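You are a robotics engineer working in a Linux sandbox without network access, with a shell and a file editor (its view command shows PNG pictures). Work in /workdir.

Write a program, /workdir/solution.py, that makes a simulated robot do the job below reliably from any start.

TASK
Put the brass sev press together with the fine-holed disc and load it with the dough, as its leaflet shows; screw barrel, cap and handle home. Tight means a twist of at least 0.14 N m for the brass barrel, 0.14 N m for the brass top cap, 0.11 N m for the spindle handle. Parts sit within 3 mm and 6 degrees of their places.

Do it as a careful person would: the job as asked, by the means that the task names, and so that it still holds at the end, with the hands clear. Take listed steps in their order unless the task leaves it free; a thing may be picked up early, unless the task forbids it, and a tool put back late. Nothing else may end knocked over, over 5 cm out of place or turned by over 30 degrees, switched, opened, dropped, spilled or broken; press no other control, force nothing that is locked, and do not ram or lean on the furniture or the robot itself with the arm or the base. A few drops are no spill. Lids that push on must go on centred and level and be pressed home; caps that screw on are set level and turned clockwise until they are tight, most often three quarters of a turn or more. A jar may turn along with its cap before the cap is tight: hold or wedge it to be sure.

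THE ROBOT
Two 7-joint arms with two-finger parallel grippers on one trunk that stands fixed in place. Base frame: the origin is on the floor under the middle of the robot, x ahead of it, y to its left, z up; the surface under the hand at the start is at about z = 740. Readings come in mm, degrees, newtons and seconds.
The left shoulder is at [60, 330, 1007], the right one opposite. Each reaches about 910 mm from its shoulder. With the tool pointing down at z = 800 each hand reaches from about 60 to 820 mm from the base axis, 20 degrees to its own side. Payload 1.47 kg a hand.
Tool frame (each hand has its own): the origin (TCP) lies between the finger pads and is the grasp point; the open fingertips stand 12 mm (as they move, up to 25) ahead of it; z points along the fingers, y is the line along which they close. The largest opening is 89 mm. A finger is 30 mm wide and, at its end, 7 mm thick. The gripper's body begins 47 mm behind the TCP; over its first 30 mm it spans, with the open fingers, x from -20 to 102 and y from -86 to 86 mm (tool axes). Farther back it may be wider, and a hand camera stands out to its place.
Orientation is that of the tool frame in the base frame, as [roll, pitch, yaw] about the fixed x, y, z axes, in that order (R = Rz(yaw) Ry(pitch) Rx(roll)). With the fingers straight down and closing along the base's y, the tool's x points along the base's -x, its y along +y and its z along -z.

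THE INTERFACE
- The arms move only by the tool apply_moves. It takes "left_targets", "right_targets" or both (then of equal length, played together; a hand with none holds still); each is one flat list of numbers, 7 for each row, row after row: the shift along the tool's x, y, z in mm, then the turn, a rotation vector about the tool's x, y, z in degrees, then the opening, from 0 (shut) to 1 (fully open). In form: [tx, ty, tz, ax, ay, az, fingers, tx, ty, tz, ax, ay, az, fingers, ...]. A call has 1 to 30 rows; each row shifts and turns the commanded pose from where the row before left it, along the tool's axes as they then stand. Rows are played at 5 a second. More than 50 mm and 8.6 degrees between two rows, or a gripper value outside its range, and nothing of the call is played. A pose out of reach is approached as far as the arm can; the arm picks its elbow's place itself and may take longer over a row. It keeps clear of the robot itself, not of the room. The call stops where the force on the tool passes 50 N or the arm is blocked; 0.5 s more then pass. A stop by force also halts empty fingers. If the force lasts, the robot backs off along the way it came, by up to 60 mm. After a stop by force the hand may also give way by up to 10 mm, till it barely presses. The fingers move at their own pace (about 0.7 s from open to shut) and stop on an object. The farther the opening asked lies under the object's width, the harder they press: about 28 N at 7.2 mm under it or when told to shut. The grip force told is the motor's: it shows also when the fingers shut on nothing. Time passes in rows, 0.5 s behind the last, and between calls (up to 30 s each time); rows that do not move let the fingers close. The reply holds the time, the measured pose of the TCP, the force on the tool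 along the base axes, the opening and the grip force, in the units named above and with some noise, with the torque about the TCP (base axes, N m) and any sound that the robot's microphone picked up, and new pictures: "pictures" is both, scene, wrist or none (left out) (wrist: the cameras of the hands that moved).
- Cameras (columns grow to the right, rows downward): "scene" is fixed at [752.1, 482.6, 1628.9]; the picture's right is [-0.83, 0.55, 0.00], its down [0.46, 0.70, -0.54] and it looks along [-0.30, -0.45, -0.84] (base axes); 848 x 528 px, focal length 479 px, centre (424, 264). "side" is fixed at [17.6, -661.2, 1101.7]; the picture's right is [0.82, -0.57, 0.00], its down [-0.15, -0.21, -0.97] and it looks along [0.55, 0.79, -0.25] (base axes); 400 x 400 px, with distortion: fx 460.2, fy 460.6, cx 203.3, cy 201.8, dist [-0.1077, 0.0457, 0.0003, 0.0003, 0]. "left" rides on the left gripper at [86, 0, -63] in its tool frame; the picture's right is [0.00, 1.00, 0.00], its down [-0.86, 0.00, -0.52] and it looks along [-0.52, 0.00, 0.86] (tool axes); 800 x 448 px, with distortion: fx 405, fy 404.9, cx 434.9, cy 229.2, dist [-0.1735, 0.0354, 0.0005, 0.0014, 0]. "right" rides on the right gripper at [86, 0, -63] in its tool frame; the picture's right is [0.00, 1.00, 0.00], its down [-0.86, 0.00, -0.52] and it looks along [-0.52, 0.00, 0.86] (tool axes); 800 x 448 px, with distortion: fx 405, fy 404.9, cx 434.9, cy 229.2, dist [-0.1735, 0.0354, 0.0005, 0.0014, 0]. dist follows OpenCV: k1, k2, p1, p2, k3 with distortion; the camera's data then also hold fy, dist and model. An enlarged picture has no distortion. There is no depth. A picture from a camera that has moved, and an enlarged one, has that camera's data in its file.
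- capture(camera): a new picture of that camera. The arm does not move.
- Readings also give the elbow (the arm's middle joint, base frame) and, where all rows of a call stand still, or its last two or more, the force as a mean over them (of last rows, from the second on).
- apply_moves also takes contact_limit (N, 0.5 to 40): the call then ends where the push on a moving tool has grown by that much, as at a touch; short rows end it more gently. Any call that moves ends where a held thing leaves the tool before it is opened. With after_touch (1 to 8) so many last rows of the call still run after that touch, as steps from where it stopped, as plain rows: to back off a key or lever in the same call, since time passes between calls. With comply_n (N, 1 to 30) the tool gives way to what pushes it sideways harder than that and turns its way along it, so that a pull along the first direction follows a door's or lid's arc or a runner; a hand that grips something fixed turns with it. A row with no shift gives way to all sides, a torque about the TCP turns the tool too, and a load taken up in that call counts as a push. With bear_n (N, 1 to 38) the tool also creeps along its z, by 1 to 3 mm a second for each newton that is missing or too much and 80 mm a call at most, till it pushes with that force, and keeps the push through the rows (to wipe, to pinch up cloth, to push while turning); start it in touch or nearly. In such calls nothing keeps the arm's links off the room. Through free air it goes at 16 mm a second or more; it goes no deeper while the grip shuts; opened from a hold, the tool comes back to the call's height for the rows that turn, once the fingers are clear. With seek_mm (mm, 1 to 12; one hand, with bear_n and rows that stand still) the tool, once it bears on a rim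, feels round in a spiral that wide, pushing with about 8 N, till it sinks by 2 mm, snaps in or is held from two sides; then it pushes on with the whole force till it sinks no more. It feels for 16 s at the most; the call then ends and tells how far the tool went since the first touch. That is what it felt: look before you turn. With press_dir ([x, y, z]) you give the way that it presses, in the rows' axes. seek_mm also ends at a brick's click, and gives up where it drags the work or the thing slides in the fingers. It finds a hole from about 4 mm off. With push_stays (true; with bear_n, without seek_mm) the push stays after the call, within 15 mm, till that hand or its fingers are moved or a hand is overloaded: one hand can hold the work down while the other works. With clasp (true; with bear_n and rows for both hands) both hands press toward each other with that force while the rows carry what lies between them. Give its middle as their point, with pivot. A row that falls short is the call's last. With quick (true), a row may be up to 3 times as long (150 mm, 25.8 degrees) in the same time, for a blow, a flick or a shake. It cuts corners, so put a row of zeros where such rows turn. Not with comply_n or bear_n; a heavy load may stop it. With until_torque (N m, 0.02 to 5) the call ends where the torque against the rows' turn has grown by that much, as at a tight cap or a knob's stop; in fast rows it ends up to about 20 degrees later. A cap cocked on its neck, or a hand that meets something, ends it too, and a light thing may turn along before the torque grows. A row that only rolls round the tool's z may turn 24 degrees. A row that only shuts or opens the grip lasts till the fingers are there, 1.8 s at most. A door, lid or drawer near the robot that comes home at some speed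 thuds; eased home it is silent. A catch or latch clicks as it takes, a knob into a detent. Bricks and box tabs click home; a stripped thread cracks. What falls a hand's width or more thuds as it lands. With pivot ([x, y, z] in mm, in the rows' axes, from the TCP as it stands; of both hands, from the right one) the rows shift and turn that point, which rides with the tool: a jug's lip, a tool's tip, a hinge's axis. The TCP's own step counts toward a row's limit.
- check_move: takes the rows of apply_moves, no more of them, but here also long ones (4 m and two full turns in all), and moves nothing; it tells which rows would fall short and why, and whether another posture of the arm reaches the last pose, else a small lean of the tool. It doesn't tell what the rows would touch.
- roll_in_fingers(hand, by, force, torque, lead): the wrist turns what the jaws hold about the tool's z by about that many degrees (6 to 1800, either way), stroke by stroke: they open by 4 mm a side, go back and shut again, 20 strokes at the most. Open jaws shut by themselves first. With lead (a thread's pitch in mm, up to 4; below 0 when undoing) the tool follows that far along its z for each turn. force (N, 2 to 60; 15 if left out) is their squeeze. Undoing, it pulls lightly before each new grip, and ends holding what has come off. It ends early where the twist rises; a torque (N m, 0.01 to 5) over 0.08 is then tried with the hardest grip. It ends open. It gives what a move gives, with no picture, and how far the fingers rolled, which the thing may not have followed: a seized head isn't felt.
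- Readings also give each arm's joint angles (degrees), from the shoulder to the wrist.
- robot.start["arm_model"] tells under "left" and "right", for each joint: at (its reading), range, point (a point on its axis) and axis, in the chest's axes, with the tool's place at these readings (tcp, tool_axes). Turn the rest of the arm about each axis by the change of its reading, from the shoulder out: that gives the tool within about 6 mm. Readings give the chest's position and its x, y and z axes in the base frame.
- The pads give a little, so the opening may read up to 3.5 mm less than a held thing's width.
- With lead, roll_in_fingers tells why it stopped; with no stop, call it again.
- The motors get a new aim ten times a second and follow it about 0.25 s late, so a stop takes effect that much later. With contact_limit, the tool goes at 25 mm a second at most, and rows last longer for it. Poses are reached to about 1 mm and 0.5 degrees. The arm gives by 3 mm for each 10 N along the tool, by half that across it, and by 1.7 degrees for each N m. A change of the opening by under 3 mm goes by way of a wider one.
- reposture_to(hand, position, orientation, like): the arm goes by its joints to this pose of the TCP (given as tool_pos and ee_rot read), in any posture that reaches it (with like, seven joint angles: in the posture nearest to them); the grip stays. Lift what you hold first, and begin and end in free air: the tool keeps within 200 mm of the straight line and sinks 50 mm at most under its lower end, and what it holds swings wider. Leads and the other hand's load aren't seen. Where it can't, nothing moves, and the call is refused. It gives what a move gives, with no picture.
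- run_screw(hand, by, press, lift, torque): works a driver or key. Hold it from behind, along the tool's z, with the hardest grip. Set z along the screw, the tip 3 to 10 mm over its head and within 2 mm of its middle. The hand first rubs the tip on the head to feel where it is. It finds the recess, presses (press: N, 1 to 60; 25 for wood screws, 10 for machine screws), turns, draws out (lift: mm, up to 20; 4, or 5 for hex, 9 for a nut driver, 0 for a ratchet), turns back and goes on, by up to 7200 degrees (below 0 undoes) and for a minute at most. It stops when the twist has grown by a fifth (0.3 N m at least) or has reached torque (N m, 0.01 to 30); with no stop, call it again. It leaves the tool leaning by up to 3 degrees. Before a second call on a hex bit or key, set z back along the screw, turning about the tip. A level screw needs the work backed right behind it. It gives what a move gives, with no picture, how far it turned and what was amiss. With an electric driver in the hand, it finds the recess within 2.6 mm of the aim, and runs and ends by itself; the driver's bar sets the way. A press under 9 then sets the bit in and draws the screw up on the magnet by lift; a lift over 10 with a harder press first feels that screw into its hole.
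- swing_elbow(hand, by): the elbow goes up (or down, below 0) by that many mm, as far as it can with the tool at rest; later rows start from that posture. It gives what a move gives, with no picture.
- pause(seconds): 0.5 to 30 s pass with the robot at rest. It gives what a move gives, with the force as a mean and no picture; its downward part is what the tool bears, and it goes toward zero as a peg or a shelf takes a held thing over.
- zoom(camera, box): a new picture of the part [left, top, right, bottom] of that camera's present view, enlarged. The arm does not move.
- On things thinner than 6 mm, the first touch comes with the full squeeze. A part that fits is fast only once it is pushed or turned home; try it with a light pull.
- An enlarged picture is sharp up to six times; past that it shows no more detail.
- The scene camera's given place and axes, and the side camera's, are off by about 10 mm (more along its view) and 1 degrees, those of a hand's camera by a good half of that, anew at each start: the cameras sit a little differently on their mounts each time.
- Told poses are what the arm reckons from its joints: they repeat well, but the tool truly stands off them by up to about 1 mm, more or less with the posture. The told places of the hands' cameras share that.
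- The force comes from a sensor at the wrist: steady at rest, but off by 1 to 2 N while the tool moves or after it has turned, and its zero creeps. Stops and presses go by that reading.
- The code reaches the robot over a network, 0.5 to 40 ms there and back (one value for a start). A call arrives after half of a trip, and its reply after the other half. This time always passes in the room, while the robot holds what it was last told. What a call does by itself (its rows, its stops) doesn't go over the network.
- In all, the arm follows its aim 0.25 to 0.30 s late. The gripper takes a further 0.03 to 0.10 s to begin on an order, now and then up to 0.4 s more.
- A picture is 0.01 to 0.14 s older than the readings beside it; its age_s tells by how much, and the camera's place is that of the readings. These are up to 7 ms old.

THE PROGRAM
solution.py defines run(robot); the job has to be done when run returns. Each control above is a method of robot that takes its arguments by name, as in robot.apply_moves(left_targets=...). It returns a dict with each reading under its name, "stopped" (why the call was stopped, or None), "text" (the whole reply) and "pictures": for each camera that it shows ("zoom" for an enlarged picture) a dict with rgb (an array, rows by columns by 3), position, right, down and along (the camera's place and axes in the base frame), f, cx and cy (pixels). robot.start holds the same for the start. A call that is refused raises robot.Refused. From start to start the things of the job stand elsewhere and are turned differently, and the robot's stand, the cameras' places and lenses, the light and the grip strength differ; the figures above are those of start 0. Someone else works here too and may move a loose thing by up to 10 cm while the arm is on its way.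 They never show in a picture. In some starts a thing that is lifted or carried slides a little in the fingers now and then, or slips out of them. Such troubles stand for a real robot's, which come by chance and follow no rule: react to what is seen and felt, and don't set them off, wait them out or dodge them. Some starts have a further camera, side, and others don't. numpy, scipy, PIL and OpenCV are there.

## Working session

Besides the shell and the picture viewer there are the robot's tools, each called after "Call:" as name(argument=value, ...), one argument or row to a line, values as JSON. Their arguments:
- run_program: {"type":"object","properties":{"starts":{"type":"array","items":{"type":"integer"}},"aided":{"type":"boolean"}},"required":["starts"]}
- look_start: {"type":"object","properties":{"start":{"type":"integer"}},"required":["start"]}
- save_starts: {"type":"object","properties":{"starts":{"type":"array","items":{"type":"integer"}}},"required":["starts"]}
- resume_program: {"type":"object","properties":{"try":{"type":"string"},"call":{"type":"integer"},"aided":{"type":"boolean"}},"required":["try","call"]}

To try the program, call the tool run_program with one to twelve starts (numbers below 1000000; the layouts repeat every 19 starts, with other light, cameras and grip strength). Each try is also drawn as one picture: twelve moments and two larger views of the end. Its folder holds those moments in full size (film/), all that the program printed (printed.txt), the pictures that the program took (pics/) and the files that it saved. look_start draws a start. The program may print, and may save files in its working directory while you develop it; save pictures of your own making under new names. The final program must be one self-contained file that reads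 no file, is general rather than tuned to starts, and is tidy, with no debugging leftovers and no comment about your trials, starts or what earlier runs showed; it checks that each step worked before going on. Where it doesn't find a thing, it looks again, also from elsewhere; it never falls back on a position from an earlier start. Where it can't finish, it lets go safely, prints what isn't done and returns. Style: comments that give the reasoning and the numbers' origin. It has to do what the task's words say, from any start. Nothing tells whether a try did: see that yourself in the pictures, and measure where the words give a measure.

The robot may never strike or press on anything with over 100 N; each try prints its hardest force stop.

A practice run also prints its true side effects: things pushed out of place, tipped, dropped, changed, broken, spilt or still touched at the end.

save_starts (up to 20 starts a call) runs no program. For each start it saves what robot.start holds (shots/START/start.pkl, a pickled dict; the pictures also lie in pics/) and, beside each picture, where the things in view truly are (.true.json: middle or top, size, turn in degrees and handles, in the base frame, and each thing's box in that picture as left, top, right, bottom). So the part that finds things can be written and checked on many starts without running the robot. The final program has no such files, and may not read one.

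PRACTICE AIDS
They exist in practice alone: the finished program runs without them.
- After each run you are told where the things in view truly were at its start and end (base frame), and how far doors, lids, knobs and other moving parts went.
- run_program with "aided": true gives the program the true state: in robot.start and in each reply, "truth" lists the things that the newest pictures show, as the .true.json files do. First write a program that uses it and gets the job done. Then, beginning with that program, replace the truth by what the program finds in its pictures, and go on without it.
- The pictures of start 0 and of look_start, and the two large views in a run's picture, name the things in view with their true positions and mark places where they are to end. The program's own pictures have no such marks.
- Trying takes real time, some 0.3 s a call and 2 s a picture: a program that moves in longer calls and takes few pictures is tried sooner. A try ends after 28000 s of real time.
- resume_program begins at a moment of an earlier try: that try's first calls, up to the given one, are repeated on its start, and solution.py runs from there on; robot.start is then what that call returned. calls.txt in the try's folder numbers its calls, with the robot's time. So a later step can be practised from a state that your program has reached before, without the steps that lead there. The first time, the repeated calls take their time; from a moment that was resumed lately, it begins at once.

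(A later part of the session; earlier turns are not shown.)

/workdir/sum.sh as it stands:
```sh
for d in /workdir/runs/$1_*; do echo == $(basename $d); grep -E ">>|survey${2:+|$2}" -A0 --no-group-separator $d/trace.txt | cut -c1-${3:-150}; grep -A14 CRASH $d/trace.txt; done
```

Call:
run_program(
  starts=[142,149,150,151,152,153,154,155,156,157,158,159],
  aided=true,
)

```text
start 142: the program ran to its end; ended at 623 s after 421 calls; force stops 0; side effects: none; picture: runs/042_start142/film.png
truly, at the start (base frame, mm): brass foot ring middle [536.0, -29.0, 775.0], turned 165.0 degrees; fine-holed disc middle [523.0, 240.0, 763.0], turned -90.0 degrees; gram dough roll middle [528.0, -263.0, 780.0], turned -72.0 degrees; brass piston middle [375.0, -56.0, 762.0], turned 6.0 degrees; brass barrel middle [608.0, 250.0, 797.0], turned 30.0 degrees; brass top cap middle [669.0, -71.0, 763.0], turned 178.0 degrees; spindle handle middle [574.0, -269.0, 802.0], turned -90.0 degrees; slotted disc middle [478.0, 150.0, 763.0], turned -90.0 degrees; star disc middle [433.0, 240.0, 763.0], turned -90.0 degrees; blue board middle [503.0, -10.0, 760.0], turned -90.0 degrees; saffron napkin middle [583.0, -512.0, 760.0], its own corners [[673.0, -437.0, 741.0], [564.0, -467.0, 741.0], [514.0, -500.0, 741.0], [634.0, -579.0, 744.0]], 23% lying open
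truly, at the end (base frame, mm): brass foot ring middle [535.0, -22.0, 775.0], turned 152.0 degrees; fine-holed disc middle [534.0, -21.0, 773.0], turned -100.0 degrees; gram dough roll middle [535.0, -22.0, 804.0], turned -84.0 degrees; brass piston middle [535.0, -22.0, 847.0], turned -8.0 degrees; brass barrel middle [535.0, -22.0, 822.0], turned 14.0 degrees; brass top cap middle [535.0, -22.0, 871.0], turned 155.0 degrees; spindle handle middle [535.0, -22.0, 914.0], turned -89.0 degrees; star disc middle [433.0, 240.0, 763.0], turned -90.0 degrees; slotted disc middle [478.0, 150.0, 763.0], turned -90.0 degrees; saffron napkin middle [583.0, -512.0, 760.0], its own corners [[673.0, -437.0, 741.0], [564.0, -467.0, 741.0], [514.0, -500.0, 741.0], [634.0, -579.0, 744.0]], 23% lying open

start 149: the program ran to its end; ended at 593 s after 421 calls; force stops 0; side effects: none; picture: runs/042_start149/film.png
truly, at the start (base frame, mm): brass foot ring middle [597.0, 48.0, 775.0], turned -135.0 degrees; fine-holed disc middle [585.0, 323.0, 763.0], turned -91.0 degrees; gram dough roll middle [400.0, -149.0, 780.0], turned 165.0 degrees; brass piston middle [602.0, -110.0, 762.0], turned 123.0 degrees; brass barrel middle [616.0, 184.0, 797.0], turned -34.0 degrees; brass top cap middle [385.0, 0.0, 761.0], turned 98.0 degrees; spindle handle middle [630.0, -187.0, 802.0], turned -91.0 degrees; slotted disc middle [539.0, 234.0, 763.0], turned -91.0 degrees; star disc middle [495.0, 324.0, 763.0], turned -91.0 degrees; blue board middle [563.0, 74.0, 760.0], turned -91.0 degrees; saffron napkin middle [633.0, -412.0, 760.0], its own corners [[723.0, -337.0, 741.0], [614.0, -367.0, 741.0], [564.0, -400.0, 741.0], [684.0, -479.0, 744.0]],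 23% lying open
truly, at the end (base frame, mm): brass foot ring middle [597.0, 49.0, 775.0], turned -133.0 degrees; fine-holed disc middle [596.0, 48.0, 773.0], turned -96.0 degrees; gram dough roll middle [597.0, 49.0, 804.0], turned 157.0 degrees; brass piston middle [597.0, 49.0, 847.0], turned 130.0 degrees; brass barrel middle [597.0, 49.0, 822.0], turned -36.0 degrees; brass top cap middle [597.0, 49.0, 871.0], turned 99.0 degrees; spindle handle middle [597.0, 49.0, 914.0], turned -86.0 degrees; star disc middle [495.0, 324.0, 763.0], turned -91.0 degrees; slotted disc middle [539.0, 234.0, 763.0], turned -91.0 degrees; saffron napkin middle [633.0, -412.0, 760.0], its own corners [[723.0, -337.0, 741.0], [614.0, -367.0, 741.0], [564.0, -400.0, 741.0], [684.0, -479.0, 744.0]], 23% lying open

start 150: the program ran to its end; ended at 637 s after 431 calls; force stops 0; side effects: none; picture: runs/042_start150/film.png
truly, at the start (base frame, mm): brass foot ring middle [458.0, 178.0, 775.0], turned -56.0 degrees; fine-holed disc middle [433.0, 410.0, 763.0], turned -90.0 degrees; gram dough roll middle [310.0, 296.0, 780.0], turned -51.0 degrees; brass piston middle [258.0, 82.0, 762.0], turned -137.0 degrees; brass barrel middle [553.0, 134.0, 797.0], turned 24.0 degrees; brass top cap middle [380.0, -172.0, 760.0], turned 73.0 degrees; spindle handle middle [484.0, -100.0, 802.0], turned -90.0 degrees; slotted disc middle [389.0, 320.0, 763.0], turned -90.0 degrees; star disc middle [343.0, 410.0, 763.0], turned -90.0 degrees; blue board middle [414.0, 160.0, 760.0], turned -90.0 degrees; saffron napkin middle [483.0, -362.0, 760.0], its own corners [[573.0, -287.0, 741.0], [464.0, -317.0, 741.0], [414.0, -350.0, 741.0], [534.0, -429.0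, 744.0]], 23% lying open
truly, at the end (base frame, mm): brass foot ring middle [453.0, 180.0, 775.0], turned -51.0 degrees; fine-holed disc middle [453.0, 180.0, 773.0], turned 161.0 degrees; gram dough roll middle [451.0, 179.0, 804.0], turned -55.0 degrees; brass piston middle [453.0, 180.0, 847.0], turned -129.0 degrees; brass barrel middle [453.0, 180.0, 822.0], turned 30.0 degrees; brass top cap middle [453.0, 180.0, 871.0], turned 76.0 degrees; spindle handle middle [453.0, 180.0, 914.0], turned -80.0 degrees; star disc middle [344.0, 410.0, 763.0], turned -90.0 degrees; slotted disc middle [389.0, 320.0, 763.0], turned -90.0 degrees; saffron napkin middle [483.0, -362.0, 760.0], its own corners [[573.0, -287.0, 741.0], [464.0, -317.0, 741.0], [414.0, -350.0, 741.0], [534.0, -429.0, 744.0]], 23% lying open; blue board middle [415.0, 160.0, 760.0], turned -90.0 degrees

start 151: the program ran to its end; ended at 623 s after 423 calls; force stops 0; side effects: none; picture: runs/042_start151/film.png
truly, at the start (base frame, mm): brass foot ring middle [509.0, 52.0, 775.0], turned 132.0 degrees; fine-holed disc middle [471.0, 311.0, 763.0], turned -90.0 degrees; gram dough roll middle [345.0, 72.0, 780.0], turned 68.0 degrees; brass piston middle [305.0, -8.0, 762.0], turned -112.0 degrees; brass barrel middle [336.0, 174.0, 797.0], turned 6.0 degrees; brass top cap middle [411.0, -58.0, 763.0], turned 62.0 degrees; spindle handle middle [521.0, -199.0, 802.0], turned -90.0 degrees; slotted disc middle [426.0, 221.0, 763.0], turned -90.0 degrees; star disc middle [381.0, 311.0, 763.0], turned -90.0 degrees; blue board middle [451.0, 61.0, 760.0], turned -90.0 degrees; sev press leaflet middle [783.0, 174.0, 873.0], turned -78.0 degrees
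truly, at the end (base frame, mm): brass foot ring middle [509.0, 57.0, 775.0], turned 130.0 degrees; fine-holed disc middle [508.0, 58.0, 773.0], turned -90.0 degrees; gram dough roll middle [509.0, 56.0, 804.0], turned 58.0 degrees; brass piston middle [508.0, 56.0, 847.0], turned -109.0 degrees; brass barrel middle [509.0, 57.0, 822.0], turned 1.0 degrees; brass top cap middle [509.0, 57.0, 871.0], turned 58.0 degrees; spindle handle middle [509.0, 57.0, 914.0], turned -89.0 degrees; star disc middle [381.0, 311.0, 763.0], turned -90.0 degrees; slotted disc middle [426.0, 221.0, 763.0], turned -90.0 degrees; saffron napkin middle [533.0, -462.0, 760.0], its own corners [[623.0, -387.0, 741.0], [514.0, -417.0, 741.0], [464.0, -450.0, 741.0], [584.0, -529.0, 744.0]], 23% lying open; blue board middle [452.0, 62.0, 760.0], turned -90.0 degrees

start 152: the program ran to its end; ended at 658 s after 434 calls; force stops 0; side effects: none; picture: runs/042_start152/film.png
truly, at the start (base frame, mm): brass foot ring middle [433.0, 91.0, 775.0], turned -90.0 degrees; fine-holed disc middle [423.0, 341.0, 763.0], turned -90.0 degrees; gram dough roll middle [552.0, -224.0, 780.0], turned -80.0 degrees; brass piston middle [413.0, -219.0, 762.0], turned 158.0 degrees; brass barrel middle [521.0, 180.0, 797.0], turned -164.0 degrees; brass top cap middle [516.0, -68.0, 763.0], turned -21.0 degrees; spindle handle middle [473.0, -169.0, 802.0], turned -90.0 degrees; blue board middle [403.0, 91.0, 760.0], turned -90.0 degrees; slotted disc middle [378.0, 251.0, 763.0], turned -90.0 degrees; saffron napkin middle [483.0, -412.0, 760.0], its own corners [[573.0, -337.0, 741.0], [464.0, -367.0, 741.0], [414.0, -400.0, 741.0], [534.0, -479.0, 744.0]], 23% lying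 open; star disc middle [333.0, 341.0, 763.0], turned -90.0 degrees
truly, at the end (base frame, mm): brass foot ring middle [426.0, 99.0, 775.0], turned -94.0 degrees; fine-holed disc middle [426.0, 99.0, 773.0], turned -144.0 degrees; gram dough roll middle [426.0, 101.0, 804.0], turned -96.0 degrees; brass piston middle [426.0, 100.0, 847.0], turned 148.0 degrees; brass barrel middle [426.0, 99.0, 822.0], turned -172.0 degrees; brass top cap middle [426.0, 99.0, 871.0], turned -5.0 degrees; spindle handle middle [426.0, 99.0, 914.0], turned -93.0 degrees; star disc middle [333.0, 342.0, 763.0], turned -90.0 degrees; saffron napkin middle [483.0, -412.0, 760.0], its own corners [[573.0, -337.0, 741.0], [464.0, -367.0, 741.0], [414.0, -400.0, 741.0], [534.0, -479.0, 744.0]], 23% lying open; slotted disc middle [378.0, 252.0, 763.0], turned -90.0 degrees; sev press leaflet middle [722.0, 302.0, 873.0], turned -81.0 degrees; blue board middle [403.0, 92.0, 760.0], turned -90.0 degrees

start 153: the program ran to its end; ended at 646 s after 460 calls; force stops 0; side effects: none; picture: runs/042_start153/film.png
truly, at the start (base frame, mm): brass foot ring middle [554.0, 25.0, 775.0], turned 151.0 degrees; fine-holed disc middle [531.0, 258.0, 763.0], turned -90.0 degrees; gram dough roll middle [564.0, 129.0, 780.0], turned 11.0 degrees; brass piston middle [486.0, -276.0, 762.0], turned -144.0 degrees; brass barrel middle [648.0, 137.0, 797.0], turned 168.0 degrees; brass top cap middle [693.0, -109.0, 760.0], turned -47.0 degrees; spindle handle middle [583.0, -252.0, 802.0], turned -90.0 degrees; slotted disc middle [487.0, 168.0, 763.0], turned -90.0 degrees; star disc middle [441.0, 258.0, 763.0], turned -90.0 degrees; saffron napkin middle [583.0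, -512.0, 760.0], its own corners [[673.0, -437.0, 741.0], [564.0, -467.0, 741.0], [514.0, -500.0, 741.0], [634.0, -579.0, 744.0]], 23% lying open; blue board middle [512.0, 8.0, 760.0], turned -90.0 degrees; red checked tea towel middle [809.0, -545.0, 767.0], its own corners [[935.0, -580.0, 745.0], [833.0, -544.0, 741.0], [670.0, -505.0, 743.0], [807.0, -472.0, 741.0]], 18% lying open
truly, at the end (base frame, mm): brass foot ring middle [554.0, 34.0, 775.0], turned 144.0 degrees; fine-holed disc middle [554.0, 33.0, 773.0], turned -123.0 degrees; gram dough roll middle [555.0, 34.0, 804.0], turned -11.0 degrees; brass piston middle [554.0, 35.0, 847.0], turned -154.0 degrees; brass barrel middle [554.0, 34.0, 822.0], turned 157.0 degrees; brass top cap middle [554.0, 34.0, 871.0], turned -81.0 degrees; spindle handle middle [554.0, 34.0, 914.0], turned -101.0 degrees; star disc middle [442.0, 258.0, 763.0], turned -90.0 degrees; slotted disc middle [487.0, 168.0, 763.0], turned -90.0 degrees; saffron napkin middle [583.0, -512.0, 760.0], its own corners [[673.0, -437.0, 741.0], [564.0, -467.0, 741.0], [514.0, -500.0, 741.0], [634.0, -579.0, 744.0]], 23% lying open

start 154: the program ran to its end; ended at 683 s after 453 calls; force stops 0; side effects: none; picture: runs/042_start154/film.png
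truly, at the start (base frame, mm): brass foot ring middle [509.0, -27.0, 775.0], turned 174.0 degrees; fine-holed disc middle [485.0, 250.0, 763.0], turned -90.0 degrees; gram dough roll middle [405.0, -233.0, 780.0], turned 55.0 degrees; brass piston middle [614.0, -197.0, 762.0], turned 127.0 degrees; brass barrel middle [600.0, 101.0, 797.0], turned -116.0 degrees; brass top cap middle [331.0, 48.0, 763.0], turned -123.0 degrees; spindle handle middle [535.0, -260.0, 802.0], turned -90.0 degrees; slotted disc middle [440.0, 160.0, 763.0], turned -90.0 degrees; blue board middle [465.0, 0.0, 760.0], turned -90.0 degrees; star disc middle [395.0, 250.0, 763.0], turned -90.0 degrees; sev press leaflet middle [814.0, 176.0, 873.0], turned -70.0 degrees
truly, at the end (base frame, mm): brass foot ring middle [501.0, -17.0, 775.0], turned 166.0 degrees; fine-holed disc middle [500.0, -17.0, 773.0], turned -91.0 degrees; gram dough roll middle [499.0, -17.0, 804.0], turned 51.0 degrees; brass piston middle [502.0, -18.0, 847.0], turned 115.0 degrees; brass barrel middle [501.0, -17.0, 822.0], turned -119.0 degrees; brass top cap middle [501.0, -17.0, 871.0], turned -138.0 degrees; spindle handle middle [501.0, -17.0, 914.0], turned -84.0 degrees; star disc middle [395.0, 250.0, 763.0], turned -90.0 degrees; saffron napkin middle [533.0, -512.0, 760.0], its own corners [[623.0, -437.0, 741.0], [514.0, -467.0, 741.0], [464.0, -500.0, 741.0], [584.0, -579.0, 744.0]], 23% lying open; slotted disc middle [440.0, 160.0, 763.0], turned -90.0 degrees

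start 155: the program ran to its end; ended at 642 s after 433 calls; force stops 0; side effects: none; picture: runs/042_start155/film.png
truly, at the start (base frame, mm): brass foot ring middle [477.0, 9.0, 775.0], turned 178.0 degrees; fine-holed disc middle [431.0, 287.0, 763.0], turned -90.0 degrees; gram dough roll middle [323.0, -267.0, 780.0], turned 33.0 degrees; brass piston middle [237.0, -73.0, 761.0], turned -93.0 degrees; brass barrel middle [361.0, -52.0, 797.0], turned -42.0 degrees; brass top cap middle [268.0, 101.0, 763.0], turned -168.0 degrees; spindle handle middle [485.0, -223.0, 802.0], turned -90.0 degrees; saffron napkin middle [483.0, -462.0, 760.0], its own corners [[573.0, -387.0, 741.0], [464.0, -417.0, 741.0], [414.0, -450.0, 741.0], [534.0, -529.0, 744.0]], 23% lying open; blue board middle [413.0, 36.0, 760.0], turned -90.0 degrees; slotted disc middle [387.0, 196.0, 763.0], turned -90.0 degrees; red checked tea towel middle [709.0, -495.0, 767.0], its own corners [[835.0, -530.0, 745.0], [733.0, -494.0, 741.0], [570.0, -455.0, 743.0], [707.0, -422.0, 741.0]], 18% lying open; sev press leaflet middle [758.0, 200.0, 873.0], turned -76.0 degrees; star disc middle [341.0, 286.0, 763.0], turned -90.0 degrees
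truly, at the end (base frame, mm): brass foot ring middle [475.0, 15.0, 775.0], turned 157.0 degrees; fine-holed disc middle [475.0, 16.0, 773.0], turned -114.0 degrees; gram dough roll middle [475.0, 15.0, 804.0], turned 2.0 degrees; brass piston middle [475.0, 15.0, 847.0], turned -112.0 degrees; brass barrel middle [475.0, 15.0, 822.0], turned -67.0 degrees; brass top cap middle [475.0, 15.0, 871.0], turned 173.0 degrees; spindle handle middle [475.0, 15.0, 914.0], turned -98.0 degrees; star disc middle [341.0, 286.0, 763.0], turned -90.0 degrees; saffron napkin middle [483.0, -462.0, 760.0], its own corners [[573.0, -387.0, 741.0], [464.0, -417.0, 741.0], [414.0, -450.0, 741.0], [534.0, -529.0, 744.0]], 23% lying open; slotted disc middle [387.0, 196.0, 763.0], turned -90.0 degrees

start 156: the program ran to its end; ended at 680 s after 471 calls; force stops 0; side effects: none; picture: runs/042_start156/film.png
truly, at the start (base frame, mm): brass foot ring middle [474.0, 142.0, 775.0], turned 95.0 degrees; fine-holed disc middle [433.0, 354.0, 763.0], turned -90.0 degrees; gram dough roll middle [288.0, -110.0, 780.0], turned 9.0 degrees; brass piston middle [283.0, -179.0, 762.0], turned -127.0 degrees; brass barrel middle [305.0, 62.0, 797.0], turned -1.0 degrees; brass top cap middle [556.0, -223.0, 761.0], turned 59.0 degrees; spindle handle middle [485.0, -156.0, 802.0], turned -90.0 degrees; blue board middle [414.0, 104.0, 760.0], turned -90.0 degrees; slotted disc middle [388.0, 264.0, 763.0], turned -90.0 degrees; saffron napkin middle [483.0, -412.0, 760.0], its own corners [[573.0, -337.0, 741.0], [464.0, -367.0, 741.0], [414.0, -400.0, 741.0], [534.0, -479.0, 744.0]], 23% lying open; star disc middle [343.0, 354.0, 763.0], turned -90.0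 degrees
truly, at the end (base frame, mm): brass foot ring middle [471.0, 142.0, 775.0], turned 96.0 degrees; fine-holed disc middle [471.0, 142.0, 773.0], turned -88.0 degrees; gram dough roll middle [471.0, 142.0, 804.0], turned 4.0 degrees; brass piston middle [470.0, 142.0, 847.0], turned -131.0 degrees; brass barrel middle [471.0, 142.0, 822.0], turned -4.0 degrees; brass top cap middle [471.0, 142.0, 871.0], turned 55.0 degrees; spindle handle middle [471.0, 142.0, 914.0], turned -88.0 degrees; star disc middle [343.0, 354.0, 763.0], turned -90.0 degrees; saffron napkin middle [483.0, -412.0, 760.0], its own corners [[573.0, -337.0, 741.0], [464.0, -367.0, 741.0], [414.0, -400.0, 741.0], [534.0, -479.0, 744.0]], 23% lying open; slotted disc middle [388.0, 264.0, 763.0], turned -90.0 degrees; blue board middle [414.0, 105.0, 760.0], turned -90.0 degrees

start 157: the program ran to its end; ended at 638 s after 443 calls; force stops 0; side effects: none; picture: runs/042_start157/film.png
truly, at the start (base frame, mm): brass foot ring middle [552.0, 27.0, 775.0], turned -5.0 degrees; fine-holed disc middle [535.0, 250.0, 763.0], turned -90.0 degrees; gram dough roll middle [646.0, 57.0, 780.0], turned 113.0 degrees; brass piston middle [653.0, -134.0, 762.0], turned 50.0 degrees; brass barrel middle [418.0, 96.0, 797.0], turned -77.0 degrees; brass top cap middle [473.0, -155.0, 763.0], turned -33.0 degrees; spindle handle middle [585.0, -260.0, 802.0], turned -90.0 degrees; star disc middle [445.0, 250.0, 763.0], turned -90.0 degrees; slotted disc middle [490.0, 160.0, 763.0], turned -90.0 degrees; blue board middle [515.0, 0.0, 760.0], turned -90.0 degrees; sev press leaflet middle [832.0, 190.0, 873.0], turned -85.0 degrees
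truly, at the end (base frame, mm): brass foot ring middle [552.0, 31.0, 775.0], turned -13.0 degrees; fine-holed disc middle [552.0, 31.0, 773.0], turned -98.0 degrees; gram dough roll middle [554.0, 31.0, 804.0], turned 95.0 degrees; brass piston middle [552.0, 30.0, 847.0], turned 29.0 degrees; brass barrel middle [552.0, 31.0, 822.0], turned -81.0 degrees; brass top cap middle [552.0, 31.0, 871.0], turned -41.0 degrees; spindle handle middle [552.0, 31.0, 914.0], turned -94.0 degrees; star disc middle [445.0, 250.0, 763.0], turned -90.0 degrees; slotted disc middle [490.0, 160.0, 763.0], turned -90.0 degrees; saffron napkin middle [583.0, -512.0, 760.0], its own corners [[673.0, -438.0, 741.0], [564.0, -467.0, 741.0], [514.0, -500.0, 741.0], [633.0, -579.0, 744.0]], 23% lying open

start 158: the program ran to its end; ended at 633 s after 429 calls; force stops 0; side effects: none; picture: runs/042_start158/film.png
truly, at the start (base frame, mm): brass foot ring middle [455.0, 80.0, 775.0], turned 139.0 degrees; fine-holed disc middle [415.0, 316.0, 763.0], turned -88.0 degrees; gram dough roll middle [564.0, -117.0, 780.0], turned 48.0 degrees; brass piston middle [464.0, -102.0, 762.0], turned -169.0 degrees; brass barrel middle [285.0, 20.0, 797.0], turned -164.0 degrees; brass top cap middle [283.0, 202.0, 763.0], turned -137.0 degrees; spindle handle middle [482.0, -192.0, 802.0], turned -88.0 degrees; slotted disc middle [373.0, 225.0, 763.0], turned -88.0 degrees; blue board middle [403.0, 66.0, 760.0], turned -88.0 degrees; saffron napkin middle [483.0, -462.0, 760.0], its own corners [[573.0, -387.0, 741.0], [464.0, -417.0, 741.0], [414.0, -450.0, 741.0], [534.0, -529.0, 744.0]], 23% lying open; star disc middle [325.0, 313.0, 763.0], turned -88.0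 degrees
truly, at the end (base frame, mm): brass foot ring middle [450.0, 86.0, 775.0], turned 130.0 degrees; fine-holed disc middle [450.0, 86.0, 773.0], turned -96.0 degrees; gram dough roll middle [450.0, 85.0, 804.0], turned 36.0 degrees; brass piston middle [450.0, 87.0, 847.0], turned 177.0 degrees; brass barrel middle [450.0, 86.0, 822.0], turned -171.0 degrees; brass top cap middle [450.0, 86.0, 871.0], turned -156.0 degrees; spindle handle middle [450.0, 86.0, 914.0], turned -81.0 degrees; star disc middle [325.0, 313.0, 763.0], turned -88.0 degrees; slotted disc middle [373.0, 225.0, 763.0], turned -88.0 degrees; saffron napkin middle [483.0, -462.0, 760.0], its own corners [[573.0, -387.0, 741.0], [464.0, -417.0, 741.0], [414.0, -450.0, 741.0], [534.0, -529.0, 744.0]], 23% lying open; blue board middle [404.0, 66.0, 760.0], turned -88.0 degrees

start 159: the program ran to its end; ended at 619 s after 430 calls; force stops 0; side effects: none; picture: runs/042_start159/film.png
truly, at the start (base frame, mm): brass foot ring middle [501.0, -11.0, 775.0], turned -130.0 degrees; fine-holed disc middle [468.0, 267.0, 763.0], turned -88.0 degrees; gram dough roll middle [376.0, -262.0, 780.0], turned 149.0 degrees; brass piston middle [390.0, -6.0, 762.0], turned 126.0 degrees; brass barrel middle [514.0, 177.0, 797.0], turned 123.0 degrees; brass top cap middle [636.0, -223.0, 762.0], turned 39.0 degrees; spindle handle middle [533.0, -241.0, 802.0], turned -88.0 degrees; slotted disc middle [426.0, 176.0, 763.0], turned -88.0 degrees; blue board middle [455.0, 16.0, 760.0], turned -88.0 degrees; star disc middle [378.0, 264.0, 763.0], turned -88.0 degrees; saffron napkin middle [533.0, -462.0, 760.0], its own corners [[623.0, -387.0, 741.0], [514.0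, -417.0, 741.0], [464.0, -450.0, 741.0], [584.0, -529.0, 744.0]], 23% lying open
truly, at the end (base frame, mm): brass foot ring middle [484.0, 25.0, 775.0], turned -130.0 degrees; fine-holed disc middle [484.0, 24.0, 773.0], turned -143.0 degrees; gram dough roll middle [483.0, 25.0, 804.0], turned 134.0 degrees; brass piston middle [484.0, 25.0, 847.0], turned 99.0 degrees; brass barrel middle [484.0, 25.0, 822.0], turned 126.0 degrees; brass top cap middle [484.0, 25.0, 871.0], turned 32.0 degrees; spindle handle middle [484.0, 25.0, 914.0], turned -98.0 degrees; star disc middle [378.0, 264.0, 763.0], turned -88.0 degrees; saffron napkin middle [533.0, -462.0, 760.0], its own corners [[623.0, -387.0, 741.0], [514.0, -417.0, 741.0], [464.0, -450.0, 741.0], [584.0, -529.0, 744.0]], 23% lying open; slotted disc middle [426.0, 176.0, 763.0], turned -88.0 degrees
```

```bash
cd /workdir; sh sum.sh 042 | grep -vE "is home|survey|cpu|put together"; grep -h "is home" runs/042_*/trace.txt | awk '{print $5,$10}' | sort | awk '{a[$1]=a[$1]" "$2} END{for(k in a) print k,a[k]}'
```

```text
== 042_start142
== 042_start149
== 042_start150
== 042_start151
168 254s >> Trouble with the piston: the piston is no longer between the fingers.
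== 042_start152
183 287s >> Trouble with the cap: the cap is no longer between the fingers.
== 042_start153
268 380s >> Trouble with the handle: stopped in row 8 (right hand): the held thing left the tool; the commanded pose is now the measured one.
== 042_start154
181 273s >> Trouble with the piston: stopped in row 3 (right hand): the held thing left the tool; the commanded pose is now the measured one.
194 290s >> Trouble with the piston: stopped in row 7 (right hand): the held thing left the tool; the commanded pose is now the measured one.
== 042_start155
== 042_start156
86 128s >> Trouble with the barrel: the barrel is no longer between the fingers.
174 255s >> Trouble with the dough: stopped in row 7 (right hand): the held thing left the tool; the commanded pose is now the measured one.
== 042_start157
166 249s >> Trouble with the piston: the piston is no longer between the fingers.
261 387s >> Trouble with the handle: stopped in row 8 (right hand): the held thing left the tool; the commanded pose is now the measured one.
== 042_start158
== 042_start159
barrel  0.21 0.23 0.24 0.30 0.35 0.38 0.39 0.40 0.41 0.42 0.44 0.47
cap  0.21 0.24 0.25 0.27 0.39 0.41 0.41 0.42 0.42 0.42 0.43 0.46
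handle  0.14 0.16 0.16 0.17 0.17 0.18 0.18 0.18 0.18 0.20 0.21 0.22
```

```bash
cd /workdir; cat src/b2_vision.py src/b3_search.py
```

```text
# ----------------------------------------------------------------------------
# Seeing
# ----------------------------------------------------------------------------

def sample(image, pixels):
    """An image's values at a two-dimensional array of pixel positions; zero outside it."""
    return cv2.remap(image, pixels.astype(np.float32), None, cv2.INTER_LINEAR)


def gradients(rgb, blur):
    """The colour's slopes along columns and rows, as multiples of the picture's grain."""
    # Shaded brass is as dark as the board, so hue has to count for more than brightness.
    colour = cv2.cvtColor(rgb.astype(np.float32) / 255, cv2.COLOR_RGB2Lab) * np.float32([1.0, 1.0, 1.5])
    colour = cv2.GaussianBlur(colour, (0, 0), blur)
    across, down = (cv2.Sobel(colour, cv2.CV_32F, *order, scale=1 / 8) for order in ((1, 0), (0, 1)))
    grain = np.median(np.sqrt((across ** 2 + down ** 2).sum(2))) + np.float32(0.08)
    return across / grain, down / grain


class View:
    """A picture together with the camera that took it."""

    def __init__(self, picture, arm=None):
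        self.rgb = np.ascontiguousarray(picture["rgb"])
        self.focal = np.array([picture["f"], picture.get("fy") or picture["f"]])
        self.centre = np.array([picture["cx"], picture["cy"]]) - 0.5
        self.distortion = np.array(picture.get("dist", np.zeros(5)), float)
        self.position = np.array(picture["position"], float)
        self.axes = np.column_stack([picture[key] for key in ("right", "down", "along")])
        self.told = self.position, self.axes
        self.tool = arm and (arm.position, arm.axes, arm.width)
        self.slopes = gradients(self.rgb, 1.0)
        self.edge_maps = {}
        self.explained = np.zeros((0, 2))
        if arm:
            self.set_mount(arm.mount)

    def set_mount(self, mount):
        axes = self.tool[1]
        self.position = self.told[0] + axes @ mount[:3]
        self.axes = rotation(axes @ mount[3:]) @ self.told[1]

    def project(self, points):
        local = (points - self.position) @ self.axes
        depth = np.maximum(local[..., 2], 1.0)
        x, y = local[..., 0] / depth, local[..., 1] / depth
        if self.distortion.any():
            k1, k2, p1, p2, k3 = self.distortion
            square = np.minimum(x * x + y * y, 3.0)
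            gain = 1 + square * (k1 + square * (k2 + square * k3)) + 2 * (p1 * y + p2 * x)
            x, y = x * gain + p2 * square, y * gain + p1 * square
        return np.stack([x, y], axis=-1) * self.focal + self.centre

    def scale(self, point):
        """Pixels per mm at a point."""
        return self.focal[0] / np.linalg.norm(point - self.position)

    def shows(self, points):
        """Which points lie inside the picture and not behind the hand's own fingers."""
        pixels = self.project(points)
        seen = np.all((pixels > 4) & (pixels < np.array(self.rgb.shape[1::-1]) - 5), axis=-1)
        if self.tool:
            position, axes, width = self.tool
            eye, local = (self.position - position) @ axes, (points - position) @ axes
            # Slices through the fingers, which taper to their tips: x, and how far short of the tip they end.
            for x, short in ((17.0, 22.0), (12.0, 7.0), (8.0, -1.0), (0.0, -1.0), (-8.0, -1.0), (-17.0, 22.0)):
                share = (eye[0] - x) / np.maximum(eye[0] - local[..., :1], 1e-6)
                crossing = eye + share * (local - eye)
                behind_tip = tip_reach(width) - crossing[..., 2]
                outside = np.abs(crossing[..., 1]) - width / 2
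                thickness = np.interp(behind_tip, (17.0, 18.0, 38.0, 42.0), (8.5, 14.0, 15.0, 40.0))
                seen &= ~((share[..., 0] < 1) & (behind_tip > short) & (outside > -1.0) & (outside < thickness))
        return seen

    def normals(self, points, tangents):
        along = unit(self.project(points + 0.1 * tangents) - self.project(points))
        return along[:, ::-1] * [-1.0, 1.0]

    def edge_map(self, shrink):
        """For each pixel of the shrunk picture, the cosine and sine of twice its edge's angle, faded if weak."""
        if shrink not in self.edge_maps:
            small = cv2.resize(self.rgb, None, fx=1 / shrink, fy=1 / shrink, interpolation=cv2.INTER_AREA)
            across, down = gradients(small, 0.6)
            xx, yy, xy = (across ** 2).sum(2), (down ** 2).sum(2), (across * down).sum(2)
            edges = np.dstack([xx - yy, 2 * xy]) / (xx + yy + 4.0 ** 2)[..., None]
            for pixel in np.int32(self.explained / shrink):
                cv2.circle(edges, pixel.tolist(), 2, (0, 0), cv2.FILLED)
            self.edge_maps[shrink] = edges
        return self.edge_maps[shrink]

    def explain_by(self, parts):
        """Leaves the edges of known parts out of the edge maps, where they would attract a search."""
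        self.explained = self.project(np.vstack([part.outline(self)[0] for part in parts]))
        self.edge_maps = {}


def grid(reach, step, directions=np.eye(3)[:2]):
    """Shifts that fill a square (or cube) along the given directions."""
    steps = np.arange(-int(reach / step), int(reach / step) + 1) * step
    return np.stack(np.meshgrid(*[steps] * len(directions)), -1).reshape(-1, len(directions)) @ directions


def edge_scores(view, part, shifts, others=(), stride=1):
    """How well the picture's edges run along a part's outline (-1 to 1), for each small shift of the part."""
    points, tangents = part.outline(view, others, stride)
    if len(points) < 15:
        return np.zeros(len(shifts))
    x, y = view.normals(points, tangents).T
    # About 1.5 pixels a mm: an edge is then felt from a mm or two away.
    shrink = max(1, round(view.scale(part.middle) / 1.5))
    pixels, *moved = np.float32((view.project(points + np.eye(4, 3, -1)[:, None]) + 0.5) / shrink - 0.5)
    pixels = pixels + np.tensordot(np.float32(shifts), moved - pixels, 1)
    edges = sample(view.edge_map(shrink), pixels).reshape(len(shifts), -1)
    return edges @ np.float32(np.column_stack([x * x - y * y, 2 * x * y])).ravel() / len(points)


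def slide(view, part, shifts, others=(), stride=1):
    """The part at whichever of the shifts fits the picture best."""
    scores = edge_scores(view, part, shifts, others, stride)
    part = part.moved(shifts[scores.argmax()])
    part.support = scores.max()
    return part


def sight_grid(view, part, reach, depth):
    """Shifts of a part across the line of sight and, more coarsely, along it."""
    along = grid(depth, 2.5, unit([view.position - part.middle]))
    return (grid(reach, 1.0)[:, None] + along).reshape(-1, 3)


class EdgeMatch:
    """The edges that a view shows within some mm of a part's outline."""

    def __init__(self, view, part, reach, others=()):
        points, tangents = part.outline(view, others)
        self.view = view
        self.scale = view.scale(part.middle)
        self.support = 0.0
        self.local, self.pixels, self.normals = np.zeros((0, 3)), np.zeros((0, 2)), np.zeros((0, 2))
        if len(points) < 15:
            return
        pixels, normals = view.project(points), view.normals(points, tangents)
        shares = np.linspace(-1, 1, 41)
        offsets = shares * max(reach * self.scale, 1.2)
        # Three lines, 1 mm apart, cross the outline at each point; that evens out the teeth of the handle's thread.
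        lines = [view.project(points + step * tangents)[:, None] + normals[:, None] * offsets[:, None]
                 for step in (-1.0, 0.0, 1.0)]
        across, down = (np.mean([sample(slope, line) for line in lines], axis=0) for slope in view.slopes)
        x, y = normals.T[:, :, None, None]
        strength = np.linalg.norm(across * x + down * y, axis=2)
        sideways = np.linalg.norm(across * y - down * x, axis=2)
        # An edge is a peak well above the grain that runs the outline's way; near ones are preferred.
        peaks = (strength > 2.0) & (strength > 2.0 * sideways)
        peaks[:, 1:-1] &= (strength[:, 1:-1] >= strength[:, :-2]) & (strength[:, 1:-1] > strength[:, 2:])
        peaks[:, [0, -1]] = False
        best = np.argmax(peaks * strength / (strength + 4.0) * (1 - 0.6 * shares ** 2), axis=1)
        found = peaks.any(1)
        self.support = float(found.mean())
        self.local = (points[found] - part.foot) @ part.axes
        self.pixels = (pixels + normals * offsets[best, None])[found]
        self.normals = normals[found]

    def misfit(self, part):
        """How far the outline of the part, so placed, lies off each edge, in mm."""
        pixels = self.view.project(self.local @ part.axes.T + part.foot)
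        return ((pixels - self.pixels) * self.normals).sum(1) / self.scale


def fit(view, guess, leeway, others=(), reaches=(2.0, 1.2, 0.7, 0.5)):
    """Moves a part onto the edges in a view, which are sought within ever fewer mm.

    `leeway` is how far off the guess may well be: mm along x, y, z, degrees about them.
    """
    def placed(change):
        return guess.moved(*np.split(change * leeway, 2))

    change = np.zeros(6)
    for reach in reaches:
        match = EdgeMatch(view, placed(change), reach, others)
        misfit = match.misfit(placed(change))
        slopes = np.array([match.misfit(placed(change + 0.01 * step)) - misfit for step in np.eye(6)]) / 0.01
        misfit -= change @ slopes
        for _ in range(12):
            # An edge is good to about 0.3 mm; one that lies far off is a stray and barely pulls.
            pulls = slopes / 0.3 ** 2 / (1 + (3 * (misfit + change @ slopes) / reach) ** 2)
            change = -np.linalg.solve(pulls @ slopes.T + np.eye(6), pulls @ misfit)
    part = placed(change)
    part.support = EdgeMatch(view, part, reaches[-1], others).support
    return part


def fit_mount(matches, ring):
    """How a hand's camera truly sits, from the ring's edges as seen from several poses.

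    Returns the mount, the ring (whose height is taken as known) and the worst view's misfit in mm.
    """
    def misfits(change):
        for match in matches:
            match.view.set_mount(change[:6] * leeway)
        return [match.misfit(ring.moved([*change[6:], 0.0])) for match in matches]

    # The stated error of a hand camera's mount. All edges of a view share the arm's
    # own error, so together they count for no more than a few measurements.
    leeway = np.repeat([6.0, 0.6], 3)
    change = least_squares(lambda change: np.append(np.concatenate(misfits(change)) / 1.2, change[:6]),
                           np.zeros(8), method="lm").x
    worst = max(np.median(np.abs(misfit)) for misfit in misfits(change))
    return change[:6] * leeway, ring.moved([*change[6:], 0.0]), worst


# ----------------------------------------------------------------------------
# Finding things in a picture
# ----------------------------------------------------------------------------

# The right shape finds edges along three quarters of its outline or more, a wrong one along about half.
SURE = 0.67


def warmth(view):
    """How much redder than the blue board each pixel is: the table 0.25, wood 0.5, brass and dough 0.7."""
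    colour = cv2.GaussianBlur(view.rgb.astype(np.float32), (0, 0), 1.5)
    red_for_blue = (colour[..., 0] - colour[..., 2]) / (colour[..., 0] + colour[..., 2] + 20.0)
    return red_for_blue - np.percentile(red_for_blue, 1.0)


class Board:
    """The blue board on which the parts are laid out, pieced together from wide views."""

    CELL = 5.0

    def __init__(self):
        x, y = np.meshgrid(np.arange(100.0, 950.0, self.CELL), np.arange(-700.0, 700.0, self.CELL))
        self.cells = np.dstack([x, y, np.full_like(x, BOARD_TOP)])
        self.blue = np.zeros(x.shape, np.uint8)     # in any view
        self.bare = np.zeros(x.shape, np.uint8)     # blue in the newest view
        # Until the board is seen, it may be anywhere in front of the robot.
        self.middle = self.cells.mean((0, 1))
        self.sides = np.eye(3)[:2]
        self.half_size = (self.cells[-1, -1] - self.middle)[:2]

    def add(self, view):
        seen = view.shows(self.cells)
        values = sample(warmth(view), view.project(self.cells))
        # Where the board is out of view, nothing stands out as blue from the rest.
        if not seen.any() or np.percentile(values[seen], 75) < 0.2:
            return
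        self.bare[seen] = values[seen] < 0.17
        self.blue |= cv2.morphologyEx(np.uint8(seen & (values < 0.11)), cv2.MORPH_OPEN, np.ones((5, 5)))
        count, labels, stats, _ = cv2.connectedComponentsWithStats(self.blue)
        if count > 1:
            areas = stats[1:, cv2.CC_STAT_AREA]
            patches = np.isin(labels, 1 + np.flatnonzero(areas > 0.1 * areas.max()))
            middle, size, turn = cv2.minAreaRect(np.float32(self.cells[patches][:, :2]))
            self.middle = np.array([*middle, BOARD_TOP])
            self.sides = np.array([level_direction(turn), level_direction(turn + 90)])
            self.half_size = np.array(size) / 2

    def bare_spots(self):
        """Places, 30 mm apart, with 35 mm of bare board all round."""
        roomy = cv2.erode(self.bare & self.blue, cv2.getStructuringElement(cv2.MORPH_ELLIPSE, (15, 15)))
        return self.cells[::6, ::6][roomy[::6, ::6] > 0]

    def block_top(self, near, within, margin=0.0):
        """Places near a point on the block that lie some mm inside its edge. It is where no view showed blue."""
        inside = cv2.distanceTransform(np.uint8((self.blue | self.bare) == 0), cv2.DIST_L2, 5) * self.CELL
        places = self.cells[inside > margin] + UP * (BLOCK_TOP - BOARD_TOP)
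        return places[np.linalg.norm(places - near, axis=1) < within]

    def extent(self, direction):
        """How far the board reaches from its middle in a direction."""
        return float(np.abs(self.sides @ direction) @ self.half_size)

    def outside(self, points):
        """How far points lie beyond the board's edge; negative on the board."""
        return (np.abs((points - self.middle) @ self.sides.T) - self.half_size).max(-1)


def spots_in(view, board, height, margin, known=()):
    """Places at some height, about 25 mm apart, where a view shows something that isn't yet accounted for."""
    points = board.cells[::2, ::2] + UP * (height - BOARD_TOP)
    warm = warmth(view)
    striking = np.float32((warm > 0.45) | (view.rgb.min(2) > 235))    # coloured, or white with glare
    not_blue = np.float32(warm > 0.17)
    for part in known:
        hull = cv2.convexHull(np.int32(view.project(part.skeleton())))
        for mask in (striking, not_blue):
            cv2.fillConvexPoly(mask, hull, 0.0)
    pixels, outside = view.project(points), board.outside(points)
    weight = cv2.blur(sample(striking, pixels) + sample(not_blue, pixels) * (outside < -20.0), (3, 3))
    weight *= view.shows(points) & (outside < margin)
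    spots = []
    while weight.max() > 0.3:
        spots.append(points[np.unravel_index(weight.argmax(), weight.shape)])
        weight[np.linalg.norm(points - spots[-1], axis=2) < 25.0] = 0.0
    return spots


def attitudes(tilts, step):
    """Axes that are tilted by the given angles toward all sides, about `step` degrees apart.

    Their x stays level, as the bar of a handle does that lies on the table.
    """
    return [Rotation.from_euler("xz", (tilt, side), degrees=True).as_matrix()
            for tilt in tilts
            for side in np.linspace(0, 360, int(360 * np.sin(np.radians(tilt)) / step) + 1, endpoint=False)]


def ranked(parts):
    return sorted(parts, key=lambda part: -part.support)


def best_of(parts):
    return max(parts, key=lambda part: part.support, default=None)


def best_guesses(view, name, level, spots, poses, reach=18.0):
    """The three places and poses at which a view looks most like a part resting at some level."""
    guesses, shifts = [], grid(reach, 2.0)
    for axes in poses:
        part = Part(name, UP * level, axes).rested(level)
        stride = 1 if len(poses) == 1 else 1 + len(part.skeleton()) // 150
        guesses += [slide(view, part.moved((spot - part.middle) * LEVEL), shifts, (), stride) for spot in spots]
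    guesses = [slide(view, guess, grid(3.0, 1.0)) for guess in ranked(guesses)[:100]]
    for guess in guesses:
        guess.support *= view.shows(guess.skeleton()[::4]).mean()
    best = []
    for guess in ranked(guesses):
        if guess.support > 0.35 and all(np.linalg.norm(guess.top - other.top) > 20.0 for other in best):
            best.append(guess)
    return best[:3]


def recognise(view, guess, reach, lean=0.0, others=()):
    """A part's pose in a close view, from a guess that may be off by `reach` mm and `lean` degrees."""
    leeway = np.repeat([3.0, 4.0], 3)

    def slid(parts):
        return ranked(slide(view, part, grid(reach, 1.25), others) for part in parts)

    def refined(part):
        part = slide(view, part, sight_grid(view, part, 4.0, min(reach + 4.0, 16.0)), others)
        return fit(view, part, leeway, others, (2.5, 2.0, 1.2, 0.7, 0.5))

    likely = [guess, guess.righted()] if 2.0 < guess.tilt < lean + 5.0 else [guess]
    turned = [guess.moved(0, guess.axes @ np.degrees(np.cross(UP, axes[:, 2])))
              for axes in attitudes(np.arange(10.0, lean + 1.0, 10.0), 12.0)]
    if guess.name == "handle" and reach > 10.0:
        turned += [guess.moved(0, guess.up * spin) for spin in range(-85, 95, 5)]
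    part = best_of(map(refined, slid(likely) + slid(turned)[:3]))
    # A rim's two edges lie 3 mm apart, and a fit may lock onto the wrong one. A hop of
    # that size frees it, or a swing of its foot about its top.
    for _ in range(4):
        if not 0.35 < part.support < 0.92:
            break
        hops = [part.moved(3.0 * side * way) for side in (-1, 1)
                for way in (part.up, unit(view.position - part.top), unit((view.position - part.top) * LEVEL))]
        hops += [part.moved(np.cross(part.up, np.radians(turn)) * part.height / 2, turn)
                 for turn in (*part.axes.T[:2] * 3.0, *part.axes.T[:2] * -3.0)]
        hopped = best_of(fit(view, hop, leeway, others) for hop in hops)
        gain, part = hopped.support - part.support, best_of([part, hopped])
        if gain < 0.03:
            break
    return part


def holes_in(view, disc):
    """Where on a disc's face there are small holes. The fine disc has 37, the others a star or two slots."""
    face = grid(20.0, 0.2, disc.axes.T[:2]).reshape(201, 201, 3) + disc.top
    grey = sample(cv2.cvtColor(view.rgb, cv2.COLOR_RGB2GRAY).astype(np.float32), view.project(face))
    steel = cv2.morphologyEx(grey, cv2.MORPH_CLOSE, np.ones((19, 19)))
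    _, _, stats, middles = cv2.connectedComponentsWithStats(np.uint8(cv2.blur(grey, (3, 3)) < 0.8 * steel))
    sizes, middles = stats[:, [cv2.CC_STAT_WIDTH, cv2.CC_STAT_HEIGHT]] * 0.2, middles * 0.2 - 20.0
    return middles[np.all((sizes > 0.9) & (sizes < 4.0), axis=1) & (np.linalg.norm(middles, axis=1) < 19.0)]


def is_steel(view, disc):
    """Whether a disc's face is grey. Brass, wood and dough have under half as much blue as red."""
    red, _, blue = np.median(sample(view.rgb, view.project(disc.top + grid(15.0, 3.0))[None])[0], axis=0)
    return blue > 0.6 * red


def is_sure(view, part):
    # The dough's plain outline is easily mimicked, so more of it has to show.
    if part.support < SURE + 0.13 * (part.name == "dough"):
        return False
    return part.name != "disc" or len(holes_in(view, part)) >= 15


def find_disc_in_ring(view, home):
    """The disc in the ring, or None. It is told by its holes; its outline is lost among its reflections."""
    # Only when it lies flat do the outer 18 holes show as their circle of 15.2 mm radius.
    holes = holes_in(view, home)
    off_circle = np.abs(np.linalg.norm(holes - grid(2.0, 0.2)[:, None, :2], axis=2) - 15.2)
    if len(holes) >= 25 and (off_circle < 0.35).sum(1).max() >= 15:
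        return home
    # When it leans on the rim, its middle is 9 mm higher.
    disc = home.moved(UP * 9.0)
    for _ in range(3):
        holes = holes_in(view, disc)
        if len(holes) < 10:
            return None
        disc = disc.moved([*holes.mean(0), 0.0])
    return disc


def own_evidence(view, part, others):
    """How many more of a part's outline points find an edge than a sure fit needs, not counting explained edges."""
    theirs = KDTree(view.explained)
    sought, found = (np.sum(theirs.query(pixels)[0] > 1.8 * view.scale(part.middle)) for pixels in
                     (view.project(part.outline(view, others)[0]), EdgeMatch(view, part, 0.5, others).pixels))
    return found - SURE * max(sought, 40)


def find_in_press(view, home, press):
    """A part as it sits in the press or is perched on it; None if it isn't there."""
    if home.name == "disc":
        return find_disc_in_ring(view, home)
    part = fit(view, slide(view, home, grid(4.0, 0.75), press), np.repeat([2.0, 1.0], 3), press)
    if is_sure(view, part):
        return part
    view.explain_by(press)
    mouth = press[-1].top
    steepest = 90 if home.name == "dough" else 30
    guesses = [guess for level in np.linspace(mouth[2], max(home.foot[2], mouth[2] - 36.0), 4) for guess in
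               best_guesses(view, home.name, level, [mouth], attitudes(range(0, steepest + 1, 10), 12.0), 26.0)]
    parts = [recognise(view, guess, 12.0, 10.0, press) for guess in [home.moved(UP * 4.0), *ranked(guesses)[:5]]]
    evidence = {part: own_evidence(view, part, press) for part in parts
                if is_sure(view, part) and part.tilt < steepest + 10.0}
    return max((part for part in evidence if evidence[part] > 0), key=evidence.get, default=None)
```

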